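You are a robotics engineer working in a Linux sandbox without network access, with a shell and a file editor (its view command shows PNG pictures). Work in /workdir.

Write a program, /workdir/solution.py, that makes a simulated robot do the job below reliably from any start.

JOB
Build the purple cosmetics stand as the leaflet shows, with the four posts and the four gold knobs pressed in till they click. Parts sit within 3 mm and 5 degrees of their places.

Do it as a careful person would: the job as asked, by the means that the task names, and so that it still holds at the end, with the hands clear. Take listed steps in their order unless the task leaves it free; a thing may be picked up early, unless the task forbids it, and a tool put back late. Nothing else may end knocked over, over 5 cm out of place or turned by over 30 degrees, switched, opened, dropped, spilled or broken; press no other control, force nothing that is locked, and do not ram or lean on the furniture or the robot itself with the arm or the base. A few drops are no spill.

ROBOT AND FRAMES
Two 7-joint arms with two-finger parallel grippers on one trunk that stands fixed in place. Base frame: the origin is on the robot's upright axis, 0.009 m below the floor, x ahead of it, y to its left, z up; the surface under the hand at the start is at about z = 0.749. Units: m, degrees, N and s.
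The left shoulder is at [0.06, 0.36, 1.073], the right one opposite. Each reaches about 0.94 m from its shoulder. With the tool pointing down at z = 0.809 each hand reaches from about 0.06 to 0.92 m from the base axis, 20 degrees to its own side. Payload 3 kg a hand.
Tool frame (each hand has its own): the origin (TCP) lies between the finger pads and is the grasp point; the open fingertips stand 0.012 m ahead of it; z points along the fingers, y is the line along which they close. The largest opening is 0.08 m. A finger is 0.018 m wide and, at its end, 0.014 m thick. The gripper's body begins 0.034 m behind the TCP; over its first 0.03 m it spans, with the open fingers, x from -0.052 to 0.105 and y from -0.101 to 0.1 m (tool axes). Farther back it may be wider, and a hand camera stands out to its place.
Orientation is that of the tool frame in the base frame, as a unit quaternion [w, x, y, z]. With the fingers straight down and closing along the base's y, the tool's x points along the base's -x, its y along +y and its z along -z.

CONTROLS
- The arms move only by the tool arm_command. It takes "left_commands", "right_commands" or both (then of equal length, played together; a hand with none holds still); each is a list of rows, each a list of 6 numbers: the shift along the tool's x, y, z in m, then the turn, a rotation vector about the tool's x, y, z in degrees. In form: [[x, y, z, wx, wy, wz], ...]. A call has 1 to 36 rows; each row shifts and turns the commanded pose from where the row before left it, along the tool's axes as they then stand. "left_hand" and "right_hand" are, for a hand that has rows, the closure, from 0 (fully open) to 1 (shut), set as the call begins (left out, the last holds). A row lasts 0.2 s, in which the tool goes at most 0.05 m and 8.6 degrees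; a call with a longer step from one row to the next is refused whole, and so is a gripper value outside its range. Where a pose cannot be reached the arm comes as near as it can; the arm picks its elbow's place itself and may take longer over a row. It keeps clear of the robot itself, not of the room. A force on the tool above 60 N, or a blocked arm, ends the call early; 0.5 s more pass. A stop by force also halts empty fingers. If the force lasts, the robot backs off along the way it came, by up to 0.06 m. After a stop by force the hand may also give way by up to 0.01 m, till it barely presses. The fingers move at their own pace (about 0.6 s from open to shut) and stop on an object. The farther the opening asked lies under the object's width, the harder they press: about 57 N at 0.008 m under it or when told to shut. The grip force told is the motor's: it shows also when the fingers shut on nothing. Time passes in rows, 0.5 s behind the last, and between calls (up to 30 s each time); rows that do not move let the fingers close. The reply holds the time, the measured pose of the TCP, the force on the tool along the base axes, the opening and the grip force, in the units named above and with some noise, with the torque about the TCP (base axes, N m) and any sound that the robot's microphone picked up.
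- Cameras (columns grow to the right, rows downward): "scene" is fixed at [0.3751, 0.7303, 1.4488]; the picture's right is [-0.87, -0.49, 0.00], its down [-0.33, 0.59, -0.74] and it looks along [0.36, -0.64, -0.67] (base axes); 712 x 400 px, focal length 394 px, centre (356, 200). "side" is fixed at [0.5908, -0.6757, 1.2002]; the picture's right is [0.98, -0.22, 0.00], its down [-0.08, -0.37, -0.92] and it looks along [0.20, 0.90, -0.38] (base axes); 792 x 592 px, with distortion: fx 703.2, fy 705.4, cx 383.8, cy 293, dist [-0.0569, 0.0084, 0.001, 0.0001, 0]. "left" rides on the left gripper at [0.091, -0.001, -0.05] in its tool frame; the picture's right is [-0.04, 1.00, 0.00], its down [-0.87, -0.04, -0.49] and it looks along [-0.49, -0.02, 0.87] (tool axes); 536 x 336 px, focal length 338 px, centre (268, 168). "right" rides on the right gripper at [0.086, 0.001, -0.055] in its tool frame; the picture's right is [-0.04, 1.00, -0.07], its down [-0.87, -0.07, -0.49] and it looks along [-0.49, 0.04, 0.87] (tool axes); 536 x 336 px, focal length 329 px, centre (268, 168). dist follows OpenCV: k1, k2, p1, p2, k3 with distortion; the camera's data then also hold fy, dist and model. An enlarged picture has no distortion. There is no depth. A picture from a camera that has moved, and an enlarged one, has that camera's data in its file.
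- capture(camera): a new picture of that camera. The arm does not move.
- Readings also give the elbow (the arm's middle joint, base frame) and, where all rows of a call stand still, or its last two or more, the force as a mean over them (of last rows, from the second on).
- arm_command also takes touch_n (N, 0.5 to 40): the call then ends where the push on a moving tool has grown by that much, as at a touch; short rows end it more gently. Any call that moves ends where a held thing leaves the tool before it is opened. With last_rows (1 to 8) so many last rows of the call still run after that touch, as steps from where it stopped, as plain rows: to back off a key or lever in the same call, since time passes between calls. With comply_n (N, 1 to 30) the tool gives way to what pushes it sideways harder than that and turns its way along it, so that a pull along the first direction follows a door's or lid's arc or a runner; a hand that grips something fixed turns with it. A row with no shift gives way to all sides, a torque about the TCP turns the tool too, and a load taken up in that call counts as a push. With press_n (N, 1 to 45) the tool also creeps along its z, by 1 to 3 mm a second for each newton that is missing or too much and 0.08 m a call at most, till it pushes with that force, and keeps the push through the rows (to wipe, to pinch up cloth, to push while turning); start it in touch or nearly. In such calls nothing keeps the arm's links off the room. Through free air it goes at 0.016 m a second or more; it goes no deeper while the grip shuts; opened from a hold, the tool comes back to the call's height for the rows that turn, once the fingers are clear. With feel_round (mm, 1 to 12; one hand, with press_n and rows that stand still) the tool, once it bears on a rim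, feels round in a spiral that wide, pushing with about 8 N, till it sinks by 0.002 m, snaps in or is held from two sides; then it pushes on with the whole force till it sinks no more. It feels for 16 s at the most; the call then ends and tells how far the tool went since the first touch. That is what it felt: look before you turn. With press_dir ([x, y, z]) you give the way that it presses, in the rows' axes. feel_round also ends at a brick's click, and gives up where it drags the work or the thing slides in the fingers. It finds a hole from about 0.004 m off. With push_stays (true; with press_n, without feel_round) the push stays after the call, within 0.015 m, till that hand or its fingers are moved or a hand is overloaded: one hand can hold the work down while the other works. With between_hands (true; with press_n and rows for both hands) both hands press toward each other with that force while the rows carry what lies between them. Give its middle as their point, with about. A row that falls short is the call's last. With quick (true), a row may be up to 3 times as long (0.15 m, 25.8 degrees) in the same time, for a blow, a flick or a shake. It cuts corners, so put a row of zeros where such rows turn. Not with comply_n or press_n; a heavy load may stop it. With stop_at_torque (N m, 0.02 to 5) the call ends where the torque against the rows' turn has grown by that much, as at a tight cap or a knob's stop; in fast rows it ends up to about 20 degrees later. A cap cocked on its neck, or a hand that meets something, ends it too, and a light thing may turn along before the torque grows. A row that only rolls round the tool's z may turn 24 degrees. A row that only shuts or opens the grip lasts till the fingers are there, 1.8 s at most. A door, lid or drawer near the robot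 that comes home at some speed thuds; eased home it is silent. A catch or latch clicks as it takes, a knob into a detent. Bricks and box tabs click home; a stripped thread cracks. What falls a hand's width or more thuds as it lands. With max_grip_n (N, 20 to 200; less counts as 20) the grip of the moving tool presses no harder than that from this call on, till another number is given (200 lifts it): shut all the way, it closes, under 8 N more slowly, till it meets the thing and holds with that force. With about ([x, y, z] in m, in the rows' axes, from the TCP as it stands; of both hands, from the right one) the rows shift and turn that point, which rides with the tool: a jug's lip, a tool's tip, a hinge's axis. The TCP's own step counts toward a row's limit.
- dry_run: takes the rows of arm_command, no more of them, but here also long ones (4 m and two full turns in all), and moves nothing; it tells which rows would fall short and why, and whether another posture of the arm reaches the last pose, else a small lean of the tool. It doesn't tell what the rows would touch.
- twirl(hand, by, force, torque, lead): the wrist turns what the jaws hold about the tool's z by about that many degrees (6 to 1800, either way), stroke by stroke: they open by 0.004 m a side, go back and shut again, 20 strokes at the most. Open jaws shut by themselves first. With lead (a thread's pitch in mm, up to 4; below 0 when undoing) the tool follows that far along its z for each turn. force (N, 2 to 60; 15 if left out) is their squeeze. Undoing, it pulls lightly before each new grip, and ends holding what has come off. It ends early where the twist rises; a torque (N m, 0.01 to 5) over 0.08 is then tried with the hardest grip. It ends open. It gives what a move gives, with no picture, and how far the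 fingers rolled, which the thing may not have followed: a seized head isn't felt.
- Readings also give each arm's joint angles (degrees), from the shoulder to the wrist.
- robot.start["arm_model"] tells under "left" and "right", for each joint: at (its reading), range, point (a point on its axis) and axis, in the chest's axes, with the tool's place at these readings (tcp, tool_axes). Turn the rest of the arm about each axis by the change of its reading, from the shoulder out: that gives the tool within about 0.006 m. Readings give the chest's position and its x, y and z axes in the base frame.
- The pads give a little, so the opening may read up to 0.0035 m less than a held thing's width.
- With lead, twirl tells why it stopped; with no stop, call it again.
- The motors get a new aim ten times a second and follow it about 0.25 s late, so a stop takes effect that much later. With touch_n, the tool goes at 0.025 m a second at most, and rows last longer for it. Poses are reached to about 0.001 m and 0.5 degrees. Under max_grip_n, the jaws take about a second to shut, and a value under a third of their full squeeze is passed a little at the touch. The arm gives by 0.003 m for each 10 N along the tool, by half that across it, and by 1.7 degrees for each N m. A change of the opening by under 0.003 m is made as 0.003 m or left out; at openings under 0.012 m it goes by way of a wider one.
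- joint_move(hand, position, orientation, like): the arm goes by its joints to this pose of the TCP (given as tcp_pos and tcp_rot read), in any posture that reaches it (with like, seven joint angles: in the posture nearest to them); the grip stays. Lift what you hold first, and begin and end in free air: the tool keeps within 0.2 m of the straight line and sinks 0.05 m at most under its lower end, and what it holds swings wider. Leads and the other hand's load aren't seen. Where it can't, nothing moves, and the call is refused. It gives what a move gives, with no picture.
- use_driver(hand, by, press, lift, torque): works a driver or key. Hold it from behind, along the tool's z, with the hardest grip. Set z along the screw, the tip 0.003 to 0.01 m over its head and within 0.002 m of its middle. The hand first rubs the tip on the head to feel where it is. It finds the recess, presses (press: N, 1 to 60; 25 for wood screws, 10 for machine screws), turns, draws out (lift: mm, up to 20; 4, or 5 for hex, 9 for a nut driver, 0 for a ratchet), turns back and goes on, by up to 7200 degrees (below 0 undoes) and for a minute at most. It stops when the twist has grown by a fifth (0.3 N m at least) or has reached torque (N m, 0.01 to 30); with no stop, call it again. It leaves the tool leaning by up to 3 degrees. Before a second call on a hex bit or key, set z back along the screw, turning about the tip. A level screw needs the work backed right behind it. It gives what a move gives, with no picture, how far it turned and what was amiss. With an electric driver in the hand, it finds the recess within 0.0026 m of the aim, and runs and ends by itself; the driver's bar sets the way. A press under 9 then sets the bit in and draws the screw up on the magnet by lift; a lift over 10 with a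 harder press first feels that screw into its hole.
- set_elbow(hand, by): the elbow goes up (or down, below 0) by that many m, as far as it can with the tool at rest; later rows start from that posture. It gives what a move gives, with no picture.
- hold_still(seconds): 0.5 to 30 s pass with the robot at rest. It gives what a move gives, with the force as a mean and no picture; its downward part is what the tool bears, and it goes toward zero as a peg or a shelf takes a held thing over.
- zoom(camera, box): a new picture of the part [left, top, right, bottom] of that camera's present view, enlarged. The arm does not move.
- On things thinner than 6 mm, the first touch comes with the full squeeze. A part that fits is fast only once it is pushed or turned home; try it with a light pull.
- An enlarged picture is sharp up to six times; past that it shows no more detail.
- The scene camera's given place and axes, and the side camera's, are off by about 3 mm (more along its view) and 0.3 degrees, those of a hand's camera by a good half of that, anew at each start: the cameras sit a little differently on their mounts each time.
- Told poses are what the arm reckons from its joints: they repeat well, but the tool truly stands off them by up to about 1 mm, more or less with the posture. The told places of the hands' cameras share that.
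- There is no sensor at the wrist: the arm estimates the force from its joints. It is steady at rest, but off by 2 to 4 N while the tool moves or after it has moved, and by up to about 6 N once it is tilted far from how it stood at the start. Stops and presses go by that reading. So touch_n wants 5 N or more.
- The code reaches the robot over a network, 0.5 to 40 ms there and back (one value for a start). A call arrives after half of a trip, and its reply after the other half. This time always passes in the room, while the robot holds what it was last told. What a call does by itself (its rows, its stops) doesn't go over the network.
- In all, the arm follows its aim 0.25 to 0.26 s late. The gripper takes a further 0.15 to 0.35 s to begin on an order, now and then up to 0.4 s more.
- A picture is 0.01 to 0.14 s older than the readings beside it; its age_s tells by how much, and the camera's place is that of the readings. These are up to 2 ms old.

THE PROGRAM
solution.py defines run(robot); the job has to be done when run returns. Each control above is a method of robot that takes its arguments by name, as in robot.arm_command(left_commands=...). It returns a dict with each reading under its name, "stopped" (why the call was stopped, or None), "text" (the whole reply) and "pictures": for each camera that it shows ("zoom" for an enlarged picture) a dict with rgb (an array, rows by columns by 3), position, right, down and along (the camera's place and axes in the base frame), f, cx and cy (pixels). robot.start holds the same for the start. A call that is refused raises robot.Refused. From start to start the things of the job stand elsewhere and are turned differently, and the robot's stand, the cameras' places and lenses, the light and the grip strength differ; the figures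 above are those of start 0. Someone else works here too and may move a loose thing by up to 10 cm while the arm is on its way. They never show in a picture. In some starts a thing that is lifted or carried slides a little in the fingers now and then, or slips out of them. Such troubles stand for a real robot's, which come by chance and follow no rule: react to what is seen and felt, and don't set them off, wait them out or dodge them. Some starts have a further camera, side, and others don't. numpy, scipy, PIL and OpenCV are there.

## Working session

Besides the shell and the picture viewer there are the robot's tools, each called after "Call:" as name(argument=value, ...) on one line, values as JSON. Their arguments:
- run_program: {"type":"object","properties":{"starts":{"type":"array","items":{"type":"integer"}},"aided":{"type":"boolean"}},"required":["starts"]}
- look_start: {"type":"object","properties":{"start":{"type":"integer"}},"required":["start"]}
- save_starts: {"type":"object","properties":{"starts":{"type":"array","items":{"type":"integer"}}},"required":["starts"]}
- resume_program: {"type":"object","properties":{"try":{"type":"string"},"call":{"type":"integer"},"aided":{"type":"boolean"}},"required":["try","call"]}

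Start 0 reads:
t: 0.0
left_tcp_pos: [0.5186, 0.2081, 1.0849]
left_tcp_rot: [0.001, 0.0, 1.0, 0.0]
left_wrist_force: [0.0, 0.0, 0.0]
left_ft_torque: [0.0, 0.0, 0.0]
left_gripper_width: 0.0801
left_grasp_force: 0.1
left_joint angles: [11.0, -11.7, 7.0, 129.6, 1.6, 62.0, 17.0]
left_elbow: [0.0739, 0.3469, 1.399]
right_tcp_pos: [0.6231, -0.2163, 1.0641]
right_tcp_rot: [0.0, 0.0, 1.0, 0.0]
right_wrist_force: [0.0, 0.0, 0.0]
right_ft_torque: [0.0, 0.0, 0.0]
right_gripper_width: 0.0801
right_grasp_force: 0.1
right_joint angles: [9.2, 6.1, 5.3, 112.0, -0.6, 62.0, 14.7]
right_elbow: [0.1721, -0.334, 1.379]
chest position: [-0.0001, -0.0003, 1.0731]
chest axes: [[1.0, 0.0, 0.0], [0.0, 1.0, 0.0], [0.0, 0.0, 1.0]]
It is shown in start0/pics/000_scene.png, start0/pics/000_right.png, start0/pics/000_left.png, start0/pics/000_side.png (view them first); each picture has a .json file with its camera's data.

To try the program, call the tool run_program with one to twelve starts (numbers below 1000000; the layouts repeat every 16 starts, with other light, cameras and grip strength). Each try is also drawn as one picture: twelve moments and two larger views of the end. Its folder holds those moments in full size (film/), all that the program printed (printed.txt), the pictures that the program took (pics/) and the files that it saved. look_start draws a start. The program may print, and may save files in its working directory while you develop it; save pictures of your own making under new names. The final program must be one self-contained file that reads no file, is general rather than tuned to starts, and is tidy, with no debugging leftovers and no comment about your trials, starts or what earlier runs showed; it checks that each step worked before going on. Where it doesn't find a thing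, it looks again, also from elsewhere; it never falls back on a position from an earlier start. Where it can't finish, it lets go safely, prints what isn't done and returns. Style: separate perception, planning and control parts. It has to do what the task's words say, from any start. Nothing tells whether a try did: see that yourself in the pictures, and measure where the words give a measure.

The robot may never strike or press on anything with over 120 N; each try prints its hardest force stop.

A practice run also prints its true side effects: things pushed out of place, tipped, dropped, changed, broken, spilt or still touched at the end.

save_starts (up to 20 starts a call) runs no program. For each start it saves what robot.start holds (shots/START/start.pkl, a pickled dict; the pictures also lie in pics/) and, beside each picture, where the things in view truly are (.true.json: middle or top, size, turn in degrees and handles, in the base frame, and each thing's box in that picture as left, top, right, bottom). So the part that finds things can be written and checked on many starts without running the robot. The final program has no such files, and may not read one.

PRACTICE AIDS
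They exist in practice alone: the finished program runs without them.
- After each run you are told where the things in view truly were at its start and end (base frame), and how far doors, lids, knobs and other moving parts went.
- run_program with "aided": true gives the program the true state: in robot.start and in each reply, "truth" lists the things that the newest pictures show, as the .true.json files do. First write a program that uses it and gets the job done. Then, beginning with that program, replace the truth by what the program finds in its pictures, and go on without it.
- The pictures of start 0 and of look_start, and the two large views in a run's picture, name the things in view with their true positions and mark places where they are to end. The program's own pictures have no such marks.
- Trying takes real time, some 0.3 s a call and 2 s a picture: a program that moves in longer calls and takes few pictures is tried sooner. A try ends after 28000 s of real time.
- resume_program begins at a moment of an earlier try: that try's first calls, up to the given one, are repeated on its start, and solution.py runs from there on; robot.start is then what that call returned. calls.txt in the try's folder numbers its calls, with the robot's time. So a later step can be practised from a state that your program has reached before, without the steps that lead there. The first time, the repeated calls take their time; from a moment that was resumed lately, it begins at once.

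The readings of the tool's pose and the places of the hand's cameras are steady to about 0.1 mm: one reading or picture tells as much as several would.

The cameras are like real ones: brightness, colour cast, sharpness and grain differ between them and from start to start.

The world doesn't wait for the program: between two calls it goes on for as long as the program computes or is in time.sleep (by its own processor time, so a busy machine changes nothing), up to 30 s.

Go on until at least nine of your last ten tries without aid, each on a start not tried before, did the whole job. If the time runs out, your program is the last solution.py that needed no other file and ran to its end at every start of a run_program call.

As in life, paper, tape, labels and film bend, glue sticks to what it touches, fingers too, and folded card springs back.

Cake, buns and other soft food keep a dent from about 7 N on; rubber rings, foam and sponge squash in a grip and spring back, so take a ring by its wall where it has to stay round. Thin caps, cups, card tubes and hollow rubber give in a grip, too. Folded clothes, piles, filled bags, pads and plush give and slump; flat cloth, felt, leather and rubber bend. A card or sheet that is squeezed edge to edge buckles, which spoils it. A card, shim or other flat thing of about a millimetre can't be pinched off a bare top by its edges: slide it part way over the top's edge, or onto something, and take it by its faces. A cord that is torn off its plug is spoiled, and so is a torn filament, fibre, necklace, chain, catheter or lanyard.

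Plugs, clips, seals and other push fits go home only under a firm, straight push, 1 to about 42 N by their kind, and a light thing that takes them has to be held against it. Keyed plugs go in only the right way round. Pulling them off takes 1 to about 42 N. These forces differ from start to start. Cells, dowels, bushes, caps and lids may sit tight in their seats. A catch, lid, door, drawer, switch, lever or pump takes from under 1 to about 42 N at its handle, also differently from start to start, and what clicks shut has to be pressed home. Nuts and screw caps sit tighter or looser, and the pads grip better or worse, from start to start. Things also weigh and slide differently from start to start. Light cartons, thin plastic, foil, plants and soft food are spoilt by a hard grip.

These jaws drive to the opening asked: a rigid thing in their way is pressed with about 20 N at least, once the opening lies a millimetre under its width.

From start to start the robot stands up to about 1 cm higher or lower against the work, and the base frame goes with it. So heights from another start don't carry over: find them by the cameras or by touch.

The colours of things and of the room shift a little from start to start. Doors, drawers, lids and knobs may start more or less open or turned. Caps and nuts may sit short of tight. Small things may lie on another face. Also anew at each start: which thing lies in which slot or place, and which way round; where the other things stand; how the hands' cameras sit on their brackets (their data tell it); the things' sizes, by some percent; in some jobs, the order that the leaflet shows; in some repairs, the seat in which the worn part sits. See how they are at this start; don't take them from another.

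```bash
cd /workdir; ls -laR . | head -50; nproc; free -g; python3 -c "import cv2, scipy, numpy; print(cv2.__version__, scipy.__version__, numpy.__version__)"; for f in start0/pics/*.json; do echo $f; cat $f; echo; done
```

```text
.:
total 16
drwxr-xr-x  4 agent agent 4096 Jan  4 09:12 .
drwxr-xr-x 22 root  root  4096 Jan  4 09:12 ..
drwxr-xr-x  2 agent agent 4096 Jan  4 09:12 pics
drwxr-xr-x  3 agent agent 4096 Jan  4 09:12 start0

./pics:
total 8
drwxr-xr-x 2 agent agent 4096 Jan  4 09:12 .
drwxr-xr-x 4 agent agent 4096 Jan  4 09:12 ..

./start0:
total 12
drwxr-xr-x 3 agent agent 4096 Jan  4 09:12 .
drwxr-xr-x 4 agent agent 4096 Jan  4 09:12 ..
drwxr-xr-x 2 agent agent 4096 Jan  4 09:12 pics

./start0/pics:
total 1540
drwxr-xr-x 2 agent agent   4096 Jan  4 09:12 .
drwxr-xr-x 3 agent agent   4096 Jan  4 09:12 ..
-rw-r--r-- 1 agent agent    196 Jan  1  1970 000_left.json
-rw-r--r-- 1 agent agent 233951 Jan  1  1970 000_left.png
-rw-r--r-- 1 agent agent    195 Jan  1  1970 000_right.json
-rw-r--r-- 1 agent agent 259820 Jan  1  1970 000_right.png
-rw-r--r-- 1 agent agent    199 Jan  1  1970 000_scene.json
-rw-r--r-- 1 agent agent 490649 Jan  1  1970 000_scene.png
-rw-r--r-- 1 agent agent    275 Jan  1  1970 000_side.json
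-rw-r--r-- 1 agent agent 559483 Jan  1  1970 000_side.png
2
               total        used        free      shared  buff/cache   available
Mem:               3           0           3           0           0           3
Swap:              0           0           0
4.12.0 1.16.1 2.3.5
start0/pics/000_left.json
{"position": [0.4285, 0.2054, 1.1342], "right": [0.0441, 0.999, 0.0034], "down": [0.8687, -0.04, 0.4937], "along": [0.4933, -0.0189, -0.8697], "f": 338.2, "cx": 268.0, "cy": 168.0, "age_s": 0.034}
start0/pics/000_right.json
{"position": [0.5385, -0.214, 1.1197], "right": [0.0399, 0.9968, 0.0696], "down": [0.8691, -0.069, 0.4898], "along": [0.493, 0.041, -0.8691], "f": 328.8, "cx": 268.0, "cy": 168.0, "age_s": 0.038}
start0/pics/000_scene.json
{"position": [0.3751, 0.7303, 1.4488], "right": [-0.8713, -0.4907, 0.0], "down": [-0.3307, 0.5874, -0.7387], "along": [0.3624, -0.6436, -0.6741], "f": 393.8, "cx": 356.0, "cy": 200.0, "age_s": 0.078}
start0/pics/000_side.json
{"position": [0.5908, -0.6757, 1.2002], "right": [0.9763, -0.2164, 0.0], "down": [-0.083, -0.3744, -0.9235], "along": [0.1999, 0.9016, -0.3835], "f": 703.2, "cx": 383.8, "cy": 293.0, "fy": 705.4, "dist": [-0.0569, 0.0084, 0.001, 0.0001, 0], "model": "radial", "age_s": 0.113}
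```

View /workdir/start0/pics/000_scene.png

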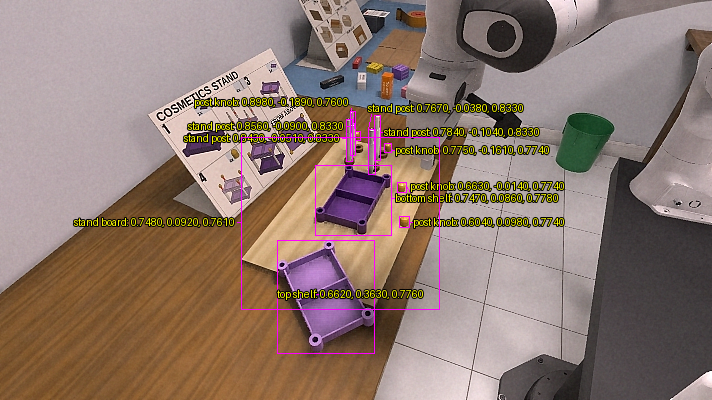

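View /workdir/start0/pics/000_right.png

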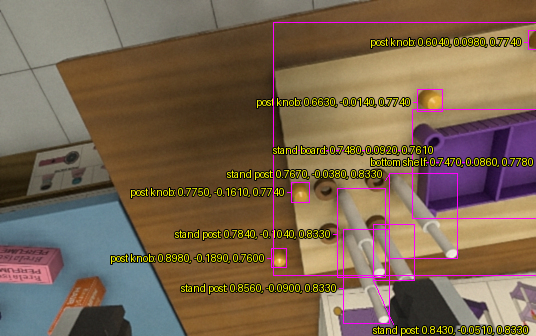

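View /workdir/start0/pics/000_left.png

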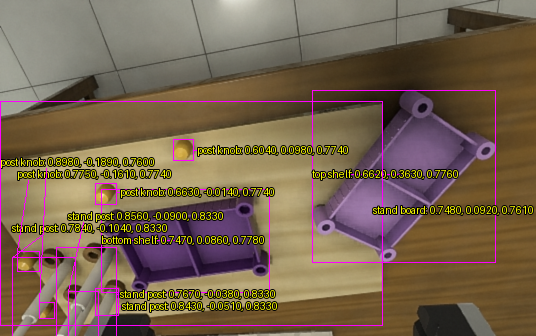

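View /workdir/start0/pics/000_side.png

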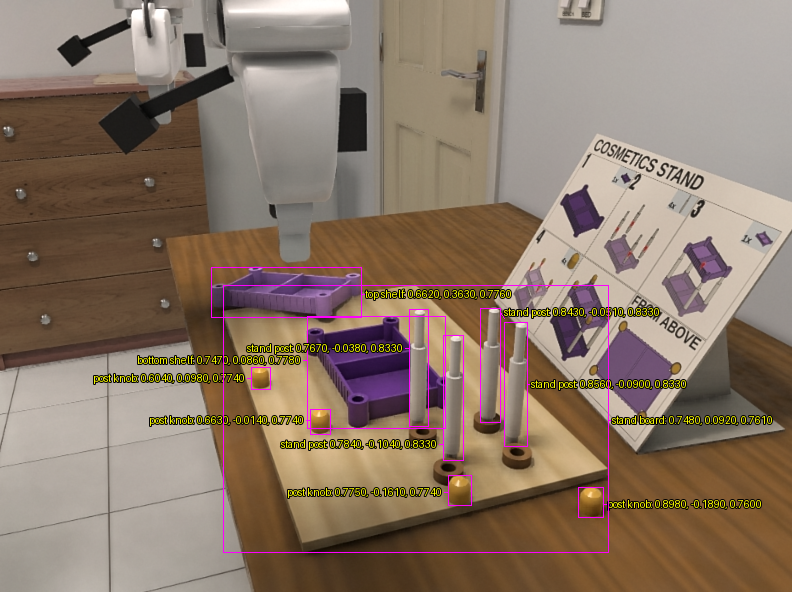

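Call:
save_starts(starts=[0,1,2,3,4,5,6,7,8,9,10,11,12,13,14,15])

```text
shots/0: start.pkl, pics/000_scene.true.json, pics/000_right.true.json, pics/000_left.true.json, pics/000_side.true.json
shots/1: start.pkl, pics/000_scene.true.json, pics/000_right.true.json, pics/000_left.true.json, pics/000_side.true.json
shots/2: start.pkl, pics/000_scene.true.json, pics/000_right.true.json, pics/000_left.true.json, pics/000_side.true.json
shots/3: start.pkl, pics/000_scene.true.json, pics/000_right.true.json, pics/000_left.true.json, pics/000_side.true.json
shots/4: start.pkl, pics/000_scene.true.json, pics/000_right.true.json, pics/000_left.true.json, pics/000_side.true.json
shots/5: start.pkl, pics/000_scene.true.json, pics/000_right.true.json, pics/000_left.true.json, pics/000_side.true.json
shots/6: start.pkl, pics/000_scene.true.json, pics/000_right.true.json, pics/000_left.true.json, pics/000_side.true.json
shots/7: start.pkl, pics/000_scene.true.json, pics/000_right.true.json, pics/000_left.true.json, pics/000_side.true.json
shots/8: start.pkl, pics/000_scene.true.json, pics/000_right.true.json, pics/000_left.true.json, pics/000_side.true.json
shots/9: start.pkl, pics/000_scene.true.json, pics/000_right.true.json, pics/000_left.true.json, pics/000_side.true.json
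shots/10: start.pkl, pics/000_scene.true.json, pics/000_right.true.json, pics/000_left.true.json, pics/000_side.true.json
shots/11: start.pkl, pics/000_scene.true.json, pics/000_right.true.json, pics/000_left.true.json, pics/000_side.true.json
shots/12: start.pkl, pics/000_scene.true.json, pics/000_right.true.json, pics/000_left.true.json, pics/000_side.true.json
shots/13: start.pkl, pics/000_scene.true.json, pics/000_right.true.json, pics/000_left.true.json, pics/000_side.true.json
shots/14: start.pkl, pics/000_scene.true.json, pics/000_right.true.json, pics/000_left.true.json, pics/000_side.true.json
shots/15: start.pkl, pics/000_scene.true.json, pics/000_right.true.json, pics/000_left.true.json, pics/000_side.true.json
```

```bash
cd /workdir; ls -R shots/0; cat shots/0/pics/000_scene.true.json; python3 -c "
import pickle
d=pickle.load(open('shots/0/start.pkl','rb'))
for k,v in d.items():
    if k=='pictures':
        for c,p in v.items(): print(c,{a:(b if a!='rgb' else b.shape) for a,b in p.items()})
    else: print(k,repr(v))
"
```

```text
shots/0:
pics
start.pkl

shots/0/pics:
000_left.json
000_left.png
000_left.true.json
000_right.json
000_right.png
000_right.true.json
000_scene.json
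000_scene.png
000_scene.true.json
000_side.json
000_side.png
000_side.true.json
{"time_s": 0.0, "things": [{"name": "bottom shelf", "centre": [0.747, 0.086, 0.778], "size": [0.203, 0.13, 0.031], "yaw": 98.0, "tilt": 0, "foot_top_z": [0.762, 0.793], "box": [315, 165, 391, 235]}, {"name": "top shelf", "centre": [0.662, 0.363, 0.776], "size": [0.203, 0.129, 0.031], "yaw": 146.0, "tilt": 6, "foot_top_z": [0.748, 0.804], "box": [277, 240, 374, 353]}, {"name": "stand post", "centre": [0.767, -0.038, 0.833], "size": [0.017, 0.017, 0.142], "yaw": 163.0, "tilt": 0, "foot_top_z": [0.762, 0.904], "box": [368, 129, 375, 174]}, {"name": "stand post", "centre": [0.843, -0.051, 0.833], "size": [0.017, 0.017, 0.142], "yaw": 30.0, "tilt": 0, "foot_top_z": [0.762, 0.904], "box": [346, 119, 352, 161]}, {"name": "stand post", "centre": [0.784, -0.104, 0.833], "size": [0.017, 0.017, 0.142], "yaw": -14.0, "tilt": 0, "foot_top_z": [0.762, 0.904], "box": [374, 115, 380, 160]}, {"name": "stand post", "centre": [0.856, -0.09, 0.833], "size": [0.017, 0.017, 0.142], "yaw": 120.0, "tilt": 0, "foot_top_z": [0.762, 0.904], "box": [350, 111, 355, 155]}, {"name": "post knob", "centre": [0.775, -0.161, 0.774], "size": [0.021, 0.021, 0.023], "yaw": 152.0, "tilt": 0, "foot_top_z": [0.762, 0.785], "box": [384, 143, 391, 152]}, {"name": "post knob", "centre": [0.898, -0.189, 0.76], "size": [0.021, 0.021, 0.023], "yaw": -170.0, "tilt": 0, "foot_top_z": [0.749, 0.772], "box": [355, 131, 360, 140]}, {"name": "post knob", "centre": [0.604, 0.098, 0.774], "size": [0.021, 0.021, 0.023], "yaw": -69.0, "tilt": 0, "foot_top_z": [0.762, 0.785], "box": [399, 216, 409, 227]}, {"name": "post knob", "centre": [0.663, -0.014, 0.774], "size": [0.021, 0.021, 0.023], "yaw": 154.0, "tilt": 0, "foot_top_z": [0.762, 0.785], "box":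 [397, 182, 406, 192]}, {"name": "stand board", "centre": [0.748, 0.092, 0.761], "size": [0.527, 0.316, 0.025], "yaw": -83.0, "tilt": 0, "foot_top_z": [0.749, 0.774], "box": [241, 137, 439, 309]}]}stopped None
text 't: 0.0\nleft_tcp_pos: [0.5186, 0.2081, 1.0849]\nleft_tcp_rot: [0.001, 0.0, 1.0, 0.0]\nleft_wrist_force: [0.0, 0.0, 0.0]\nleft_ft_torque: [0.0, 0.0, 0.0]\nleft_gripper_width: 0.0801\nleft_grasp_force: 0.1\nleft_joint angles: [11.0, -11.7, 7.0, 129.6, 1.6, 62.0, 17.0]\nleft_elbow: [0.0739, 0.3469, 1.399]\nright_tcp_pos: [0.6231, -0.2163, 1.0641]\nright_tcp_rot: [0.0, 0.0, 1.0, 0.0]\nright_wrist_force: [0.0, 0.0, 0.0]\nright_ft_torque: [0.0, 0.0, 0.0]\nright_gripper_width: 0.0801\nright_grasp_force: 0.1\nright_joint angles: [9.2, 6.1, 5.3, 112.0, -0.6, 62.0, 14.7]\nright_elbow: [0.1721, -0.334, 1.379]\nchest position: [-0.0001, -0.0003, 1.0731]\nchest axes: [[1.0, 0.0, 0.0], [0.0, 1.0, 0.0], [0.0, 0.0, 1.0]]'
t 0.0
left_tcp_pos [0.5186, 0.2081, 1.0849]
left_tcp_rot [0.001, 0.0, 1.0, 0.0]
left_wrist_force [0.0, 0.0, 0.0]
left_ft_torque [0.0, 0.0, 0.0]
left_gripper_width 0.0801
left_grasp_force 0.1
left_joint angles [11.0, -11.7, 7.0, 129.6, 1.6, 62.0, 17.0]
left_elbow [0.0739, 0.3469, 1.399]
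right_tcp_pos [0.6231, -0.2163, 1.0641]
right_tcp_rot [0.0, 0.0, 1.0, 0.0]
right_wrist_force [0.0, 0.0, 0.0]
right_ft_torque [0.0, 0.0, 0.0]
right_gripper_width 0.0801
right_grasp_force 0.1
right_joint angles [9.2, 6.1, 5.3, 112.0, -0.6, 62.0, 14.7]
right_elbow [0.1721, -0.334, 1.379]
chest position [-0.0001, -0.0003, 1.0731]
chest axes [[1.0, 0.0, 0.0], [0.0, 1.0, 0.0], [0.0, 0.0, 1.0]]
scene {'position': array([0.3751, 0.7303, 1.4488]), 'right': array([-0.8713, -0.4907,  0.    ]), 'down': array([-0.3307,  0.5874, -0.7387]), 'along': array([ 0.3624, -0.6436, -0.6741]), 'f': 393.8, 'cx': 356.0, 'cy': 200.0, 'age_s': 0.078, 'rgb': (400, 712, 3)}
right {'position': array([ 0.5385, -0.214 ,  1.1197]), 'right': array([0.0399, 0.9968, 0.0696]), 'down': array([ 0.8691, -0.069 ,  0.4898]), 'along': array([ 0.493 ,  0.041 , -0.8691]), 'f': 328.8, 'cx': 268.0, 'cy': 168.0, 'age_s': 0.038, 'rgb': (336, 536, 3)}
left {'position': array([0.4285, 0.2054, 1.1342]), 'right': array([0.0441, 0.999 , 0.0034]), 'down': array([ 0.8687, -0.04  ,  0.4937]), 'along': array([ 0.4933, -0.0189, -0.8697]), 'f': 338.2, 'cx': 268.0, 'cy': 168.0, 'age_s': 0.034, 'rgb': (336, 536, 3)}
side {'position': array([ 0.5908, -0.6757,  1.2002]), 'right': array([ 0.9763, -0.2164,  0.    ]), 'down': array([-0.083 , -0.3744, -0.9235]), 'along': array([ 0.1999,  0.9016, -0.3835]), 'f': 703.2, 'cx': 383.8, 'cy': 293.0, 'fy': 705.4, 'dist': array([-0.0569,  0.0084,  0.001 ,  0.0001,  0.    ]), 'model': 'radial', 'age_s': 0.113, 'rgb': (592, 792, 3)}
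arm_model {'left': {'at': [10.99, -11.68, 6.98, 129.56, 1.57, 61.99, 17.05], 'range': [[-164.0, 164.0], [-99.0, 99.0], [-164.0, 164.0], [6.0, 174.0], [-164.0, 164.0], [-33.0, 179.0], [-209.0, 119.0]], 'point': [[0.06, 0.36, 0.0], [0.06, 0.36, 0.0], [-0.0028, 0.3722, 0.3095], [0.074, 0.3471, 0.326], [0.4345, 0.2339, 0.2188], [0.4345, 0.2339, 0.2188], [0.5188, 0.2081, 0.1119]], 'axis': [[0.0, 0.0, -1.0], [0.1906, 0.9817, 0.0], [0.1987, -0.0386, -0.9793], [0.306, 0.9517, 0.0246], [-0.8444, 0.2594, 0.4688], [0.2938, 0.9559, 0.0004], [-0.0009, -0.0001, 1.0]], 'slides': [False, False, False, False, False, False, False], 'tcp': [0.5188, 0.2081, 0.0119], 'tool_axes': [[-1.0, 0.0007, -0.0009], [0.0007, 1.0, 0.0001], [0.0009, 0.0001, -1.0]]}, 'right': {'at': [9.16, 6.07, 5.3, 111.96, -0.6, 61.99, 14.71], 'range': [[-164.0, 164.0], [-99.0, 99.0], [-164.0, 164.0], [6.0, 174.0], [-164.0, 164.0], [-33.0, 179.0], [-209.0, 119.0]], 'point': [[0.06, -0.36, 0.0], [0.06, -0.36, 0.0], [0.093, -0.3547, 0.3142], [0.1724, -0.3342, 0.3056], [0.538, -0.239, 0.1981], [0.538, -0.239, 0.1981], [0.6231, -0.2166, 0.0911]], 'axis': [[0.0, 0.0, 1.0], [-0.1592, 0.9873, 0.0], [0.1043, 0.0168, 0.9944], [-0.2492, 0.9684, 0.0098], [0.8539, 0.2245, -0.4694], [-0.254, 0.9672, 0.0006], [0.0001, 0.0006, -1.0]], 'slides': [False, False, False, False, False, False, False], 'tcp': [0.6231, -0.2165, -0.0089], 'tool_axes': [[-1.0, 0.0, -0.0001], [0.0, 1.0, 0.0006], [0.0001, 0.0006, -1.0]]}}
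```

```bash
cd /workdir; cat > t1.py <<'E'
import pickle, json, numpy as np, cv2, glob
ims=[];ims2=[]
for s in range(16):
    d=pickle.load(open(f'shots/{s}/start.pkl','rb'))
    ims.append(d['pictures']['scene']['rgb'])
    print('==',s, d['left_tcp_pos'],d['right_tcp_pos'],list(d['pictures']), d['pictures']['scene']['position'],d['pictures']['scene']['rgb'].shape,d['pictures']['scene']['f'])
    th={}
    for f in glob.glob(f'shots/{s}/pics/*.true.json'):
        for t in json.load(open(f))['things']:
            th[(t['name'],tuple(t['centre']))]=t
    for k in sorted(th):
        t=th[k]; print('  ',{a:b for a,b in t.items() if a!='box'}.values())
for k in range(2):
    m=np.vstack([np.hstack([cv2.resize(i,(712,400)) for i in ims[k*8+r*2:k*8+r*2+2]]) for r in range(4)])
    cv2.imwrite(f'/tmp/m{k}.png',m[:,:,::-1])
E
python3 t1.py | sed 's/dict_values//' | cut -c1-150 | head -100
```

```text
== 0 [0.5186, 0.2081, 1.0849] [0.6231, -0.2163, 1.0641] ['scene', 'right', 'left', 'side'] [0.3751 0.7303 1.4488] (400, 712, 3) 393.8
   (['bottom shelf', [0.747, 0.086, 0.778], [0.203, 0.13, 0.031], 98.0, 0, [0.762, 0.793]])
   (['post knob', [0.604, 0.098, 0.774], [0.021, 0.021, 0.023], -69.0, 0, [0.762, 0.785]])
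   (['post knob', [0.663, -0.014, 0.774], [0.021, 0.021, 0.023], 154.0, 0, [0.762, 0.785]])
   (['post knob', [0.775, -0.161, 0.774], [0.021, 0.021, 0.023], 152.0, 0, [0.762, 0.785]])
   (['post knob', [0.898, -0.189, 0.76], [0.021, 0.021, 0.023], -170.0, 0, [0.749, 0.772]])
   (['stand board', [0.748, 0.092, 0.761], [0.527, 0.316, 0.025], -83.0, 0, [0.749, 0.774]])
   (['stand post', [0.767, -0.038, 0.833], [0.017, 0.017, 0.142], 163.0, 0, [0.762, 0.904]])
   (['stand post', [0.784, -0.104, 0.833], [0.017, 0.017, 0.142], -14.0, 0, [0.762, 0.904]])
   (['stand post', [0.843, -0.051, 0.833], [0.017, 0.017, 0.142], 30.0, 0, [0.762, 0.904]])
   (['stand post', [0.856, -0.09, 0.833], [0.017, 0.017, 0.142], 120.0, 0, [0.762, 0.904]])
   (['top shelf', [0.662, 0.363, 0.776], [0.203, 0.129, 0.031], 146.0, 6, [0.748, 0.804]])
== 1 [0.5446, 0.1179, 1.1007] [0.5068, -0.2411, 1.0308] ['scene', 'right', 'left', 'side'] [ 0.5626 -0.5111  1.6445] (400, 712, 3) 549.5
   (['bottom shelf', [0.727, 0.003, 0.781], [0.218, 0.14, 0.033], 174.0, 0, [0.764, 0.797]])
   (['post knob', [0.603, 0.113, 0.777], [0.023, 0.023, 0.025], 137.0, 0, [0.764, 0.789]])
   (['post knob', [0.625, -0.213, 0.777], [0.023, 0.023, 0.025], -77.0, 0, [0.764, 0.789]])
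   (['post knob', [0.784, -0.287, 0.762], [0.023, 0.023, 0.025], -29.0, 180, [0.75, 0.775]])
   (['post knob', [0.926, -0.259, 0.761], [0.023, 0.023, 0.025], -16.0, 90, [0.745, 0.777]])
   (['stand board', [0.756, 0.034, 0.763], [0.565, 0.339, 0.027], -84.0, 0, [0.75, 0.777]])
   (['stand post', [0.787, -0.109, 0.84], [0.018, 0.018, 0.152], -15.0, 0, [0.764, 0.916]])
   (['stand post', [0.791, -0.18, 0.84], [0.018, 0.018, 0.152], -59.0, 0, [0.764, 0.916]])
   (['stand post', [0.83, -0.108, 0.84], [0.018, 0.018, 0.152], 179.0, 0, [0.764, 0.916]])
   (['stand post', [0.861, -0.192, 0.84], [0.018, 0.018, 0.152], -56.0, 0, [0.764, 0.916]])
   (['top shelf', [0.737, 0.257, 0.781], [0.218, 0.138, 0.033], -153.0, 0, [0.764, 0.797]])
== 2 [0.6214, 0.1801, 1.0599] [0.4429, -0.2658, 0.9914] ['scene', 'right', 'left', 'side'] [ 0.4194 -0.8379  1.7543] (400, 712, 3) 549.5
   (['bottom shelf', [0.76, -0.05, 0.765], [0.199, 0.128, 0.03], -8.0, 0, [0.75, 0.78]])
   (['post knob', [0.6, -0.019, 0.749], [0.021, 0.021, 0.023], 93.0, 0, [0.737, 0.76]])
   (['post knob', [0.621, -0.218, 0.762], [0.021, 0.021, 0.023], 42.0, 0, [0.75, 0.773]])
   (['post knob', [0.624, -0.165, 0.762], [0.021, 0.021, 0.023], 52.0, 0, [0.75, 0.773]])
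   (['post knob', [0.63, -0.318, 0.749], [0.021, 0.021, 0.023], -35.0, 0, [0.737, 0.76]])
   (['stand board', [0.765, -0.053, 0.75], [0.516, 0.31, 0.024], -93.0, 0, [0.737, 0.762]])
   (['stand post', [0.731, -0.276, 0.82], [0.017, 0.017, 0.139], 26.0, 0, [0.75, 0.889]])
   (['stand post', [0.757, -0.203, 0.82], [0.017, 0.017, 0.139], 166.0, 0, [0.75, 0.889]])
   (['stand post', [0.809, -0.189, 0.82], [0.017, 0.017, 0.139], -76.0, 0, [0.75, 0.889]])
   (['stand post', [0.82, -0.245, 0.82], [0.017, 0.017, 0.139], 165.0, 0, [0.75, 0.889]])
   (['top shelf', [0.757, 0.195, 0.765], [0.199, 0.127, 0.03], 51.0, 0, [0.75, 0.78]])
== 3 [0.628, 0.2907, 1.0395] [0.558, -0.2498, 1.0715] ['scene', 'right', 'left', 'side'] [0.0799 0.6169 1.3575] (400, 712, 3) 519.1
   (['bottom shelf', [0.625, 0.167, 0.771], [0.218, 0.14, 0.033], 23.0, 0, [0.755, 0.788]])
   (['post knob', [0.588, 0.038, 0.767], [0.023, 0.023, 0.025], 98.0, 0, [0.755, 0.779]])
   (['post knob', [0.662, 0.016, 0.767], [0.023, 0.023, 0.025], -91.0, 0, [0.755, 0.779]])
   (['post knob', [0.689, -0.259, 0.753], [0.023, 0.023, 0.025], -152.0, 0, [0.74, 0.765]])
   (['post knob', [0.845, -0.244, 0.753], [0.023, 0.023, 0.025], -137.0, 0, [0.74, 0.765]])
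   (['stand board', [0.735, 0.12, 0.754], [0.565, 0.339, 0.027], -84.0, 0, [0.74, 0.767]])
   (['stand post', [0.723, -0.046, 0.831], [0.018, 0.018, 0.152], 177.0, 0, [0.755, 0.907]])
   (['stand post', [0.757, -0.115, 0.831], [0.018, 0.018, 0.152], 63.0, 0, [0.755, 0.907]])
   (['stand post', [0.819, -0.059, 0.831], [0.018, 0.018, 0.152], -32.0, 0, [0.755, 0.907]])
   (['stand post', [0.824, -0.09, 0.831], [0.018, 0.018, 0.152], -61.0, 0, [0.755, 0.907]])
   (['top shelf', [0.722, 0.376, 0.771], [0.218, 0.138, 0.033], -177.0, 0, [0.755, 0.788]])
== 4 [0.5917, 0.1976, 1.0467] [0.568, -0.2627, 1.0223] ['scene', 'right', 'left', 'side'] [1.1369 0.4231 1.5976] (400, 712, 3) 472.8
   (['bottom shelf', [0.631, 0.05, 0.776], [0.2, 0.128, 0.03], -160.0, 0, [0.761, 0.791]])
   (['perfume box', [0.821, -0.518, 0.767], [0.089, 0.038, 0.038], -114.0, 90, [0.748, 0.786]])
   (['post knob', [0.557, 0.18, 0.758], [0.021, 0.021, 0.023], -88.0, 90, [0.744, 0.772]])
   (['post knob', [0.641, -0.17, 0.772], [0.021, 0.021, 0.023], -163.0, 0, [0.761, 0.784]])
   (['post knob', [0.674, -0.235, 0.759], [0.021, 0.021, 0.023], -33.0, 0, [0.748, 0.771]])
   (['post knob', [0.871, -0.255, 0.759], [0.021, 0.021, 0.023], -111.0, 0, [0.748, 0.771]])
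   (['stand board', [0.743, 0.074, 0.76], [0.519, 0.311, 0.025], -85.0, 0, [0.748, 0.772]])
   (['stand post', [0.735, -0.073, 0.831], [0.017, 0.017, 0.14], 63.0, 0, [0.761, 0.901]])
   (['stand post', [0.743, -0.131, 0.831], [0.017, 0.017, 0.14], 139.0, 0, [0.761, 0.901]])
   (['stand post', [0.822, -0.157, 0.831], [0.017, 0.017, 0.14], -78.0, 0, [0.761, 0.901]])
   (['stand post', [0.831, -0.07, 0.831], [0.017, 0.017, 0.14], 91.0, 0, [0.761, 0.901]])
   (['top shelf', [0.706, 0.328, 0.776], [0.2, 0.127, 0.03], 98.0, 0, [0.761, 0.791]])
== 5 [0.5844, 0.0205, 1.0449] [0.4236, -0.3661, 1.0858] ['scene', 'right', 'left', 'side'] [ 0.4158 -0.6012  1.586 ] (400, 712, 3) 549.5
   (['bottom shelf', [0.748, -0.117, 0.776], [0.219, 0.14, 0.033], 83.0, 0, [0.76, 0.793]])
   (['post knob', [0.595, -0.3, 0.772], [0.023, 0.023, 0.025], -165.0, 0, [0.76, 0.785]])
   (['post knob', [0.661, -0.268, 0.772], [0.023, 0.023, 0.025], 49.0, 0, [0.76, 0.785]])
   (['post knob', [0.703, -0.291, 0.772], [0.023, 0.023, 0.025], -45.0, 0, [0.76, 0.785]])
   (['post knob', [0.784, -0.372, 0.772], [0.023, 0.023, 0.025], 135.0, 0, [0.76, 0.785]])
   (['stand board', [0.769, -0.099, 0.759], [0.568, 0.341, 0.027], -96.0, 0, [0.745, 0.772]])
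   (['stand post', [0.739, -0.357, 0.836], [0.019, 0.019, 0.153], 9.0, 0, [0.76, 0.913]])
   (['stand post', [0.752, -0.263, 0.836], [0.019, 0.019, 0.153], 80.0, 0, [0.76, 0.913]])
   (['stand post', [0.809, -0.285, 0.836], [0.019, 0.019, 0.153], -77.0, 0, [0.76, 0.913]])
   (['stand post', [0.824, -0.366, 0.836], [0.019, 0.019, 0.153], -34.0, 0, [0.76, 0.913]])
   (['top shelf', [0.789, 0.087, 0.776], [0.219, 0.139, 0.033], -179.0, 0, [0.76, 0.793]])
== 6 [0.6484, 0.2288, 1.0148] [0.4697, -0.3625, 1.0717] ['scene', 'right', 'left', 'side'] [ 0.4414 -0.9597  1.6982] (400, 712, 3) 549.5
   (['bottom shelf', [0.779, -0.004, 0.765], [0.218, 0.14, 0.033], -92.0, 0, [0.749, 0.782]])
   (['post knob', [0.598, -0.007, 0.761], [0.023, 0.023, 0.025], 114.0, 0, [0.749, 0.773]])
   (['post knob', [0.614, -0.12, 0.761], [0.023, 0.023, 0.025], 75.0, 0, [0.749, 0.773]])
   (['post knob', [0.624, -0.305, 0.761], [0.023, 0.023, 0.025], -62.0, 0, [0.749, 0.773]])
   (['post knob', [0.678, -0.255, 0.761], [0.023, 0.023, 0.025], 114.0, 0, [0.749, 0.773]])
   (['stand board', [0.764, -0.024, 0.748], [0.565, 0.339, 0.027], -88.0, 0, [0.734, 0.761]])
   (['stand post', [0.761, -0.239, 0.825], [0.018, 0.018, 0.152], -146.0, 0, [0.749, 0.901]])
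   (['stand post', [0.771, -0.188, 0.825], [0.018, 0.018, 0.152], -22.0, 0, [0.749, 0.901]])
   (['stand post', [0.831, -0.249, 0.825], [0.018, 0.018, 0.152], -59.0, 0, [0.749, 0.901]])
   (['stand post', [0.86, -0.206, 0.825], [0.018, 0.018, 0.152], 152.0, 0, [0.749, 0.901]])
   (['top shelf', [0.756, 0.225, 0.765], [0.218, 0.138, 0.033], 20.0, 0, [0.749, 0.782]])
== 7 [0.6367, -0.0012, 1.0926] [0.3823, -0.5524, 1.0571] ['scene', 'right', 'left', 'side'] [ 0.4401 -0.9233  1.4306] (400, 712, 3) 442.9
   (['bottom shelf', [0.707, -0.26, 0.771], [0.213, 0.136, 0.032], -30.0, 0, [0.755, 0.787]])
   (['post knob', [0.554, -0.538, 0.753], [0.022, 0.022, 0.024], -12.0, 0, [0.741, 0.765]])
   (['post knob', [0.577, -0.167, 0.767], [0.022, 0.022, 0.024], -112.0, 0, [0.755, 0.779]])
   (['post knob', [0.627, -0.483, 0.767], [0.022, 0.022, 0.024], 27.0, 0, [0.755, 0.779]])
   (['post knob', [0.663, -0.58, 0.753], [0.022, 0.022, 0.024], 180.0, 0, [0.741, 0.765]])
   (['stand board', [0.72, -0.228, 0.754], [0.552, 0.331, 0.026], -103.0, 0, [0.741, 0.767]])
   (['stand post', [0.667, -0.452, 0.829], [0.018, 0.018, 0.148], 175.0, 0, [0.755, 0.904]])
   (['stand post', [0.669, -0.411, 0.829], [0.018, 0.018, 0.148], 144.0, 0, [0.755, 0.904]])
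   (['stand post', [0.726, -0.459, 0.829], [0.018, 0.018, 0.148], 116.0, 0, [0.755, 0.904]])
   (['stand post', [0.742, -0.388, 0.829], [0.018, 0.018, 0.148], -13.0, 0, [0.755, 0.904]])
   (['top shelf', [0.792, -0.035, 0.771], [0.213, 0.135, 0.032], 146.0, 0, [0.755, 0.787]])
== 8 [0.6486, 0.2123, 1.0512] [0.4712, -0.2182, 1.0983] ['scene', 'right', 'left', 'side'] [ 0.648  -0.6347  1.4082] (400, 712, 3) 475.6
   (['bottom shelf', [0.767, 0.058, 0.767], [0.212, 0.136, 0.032], 50.0, 0, [0.751, 0.783]])
   (['post knob', [0.639, -0.176, 0.763], [0.022, 0.022, 0.024], 110.0, 0, [0.751, 0.775]])
```

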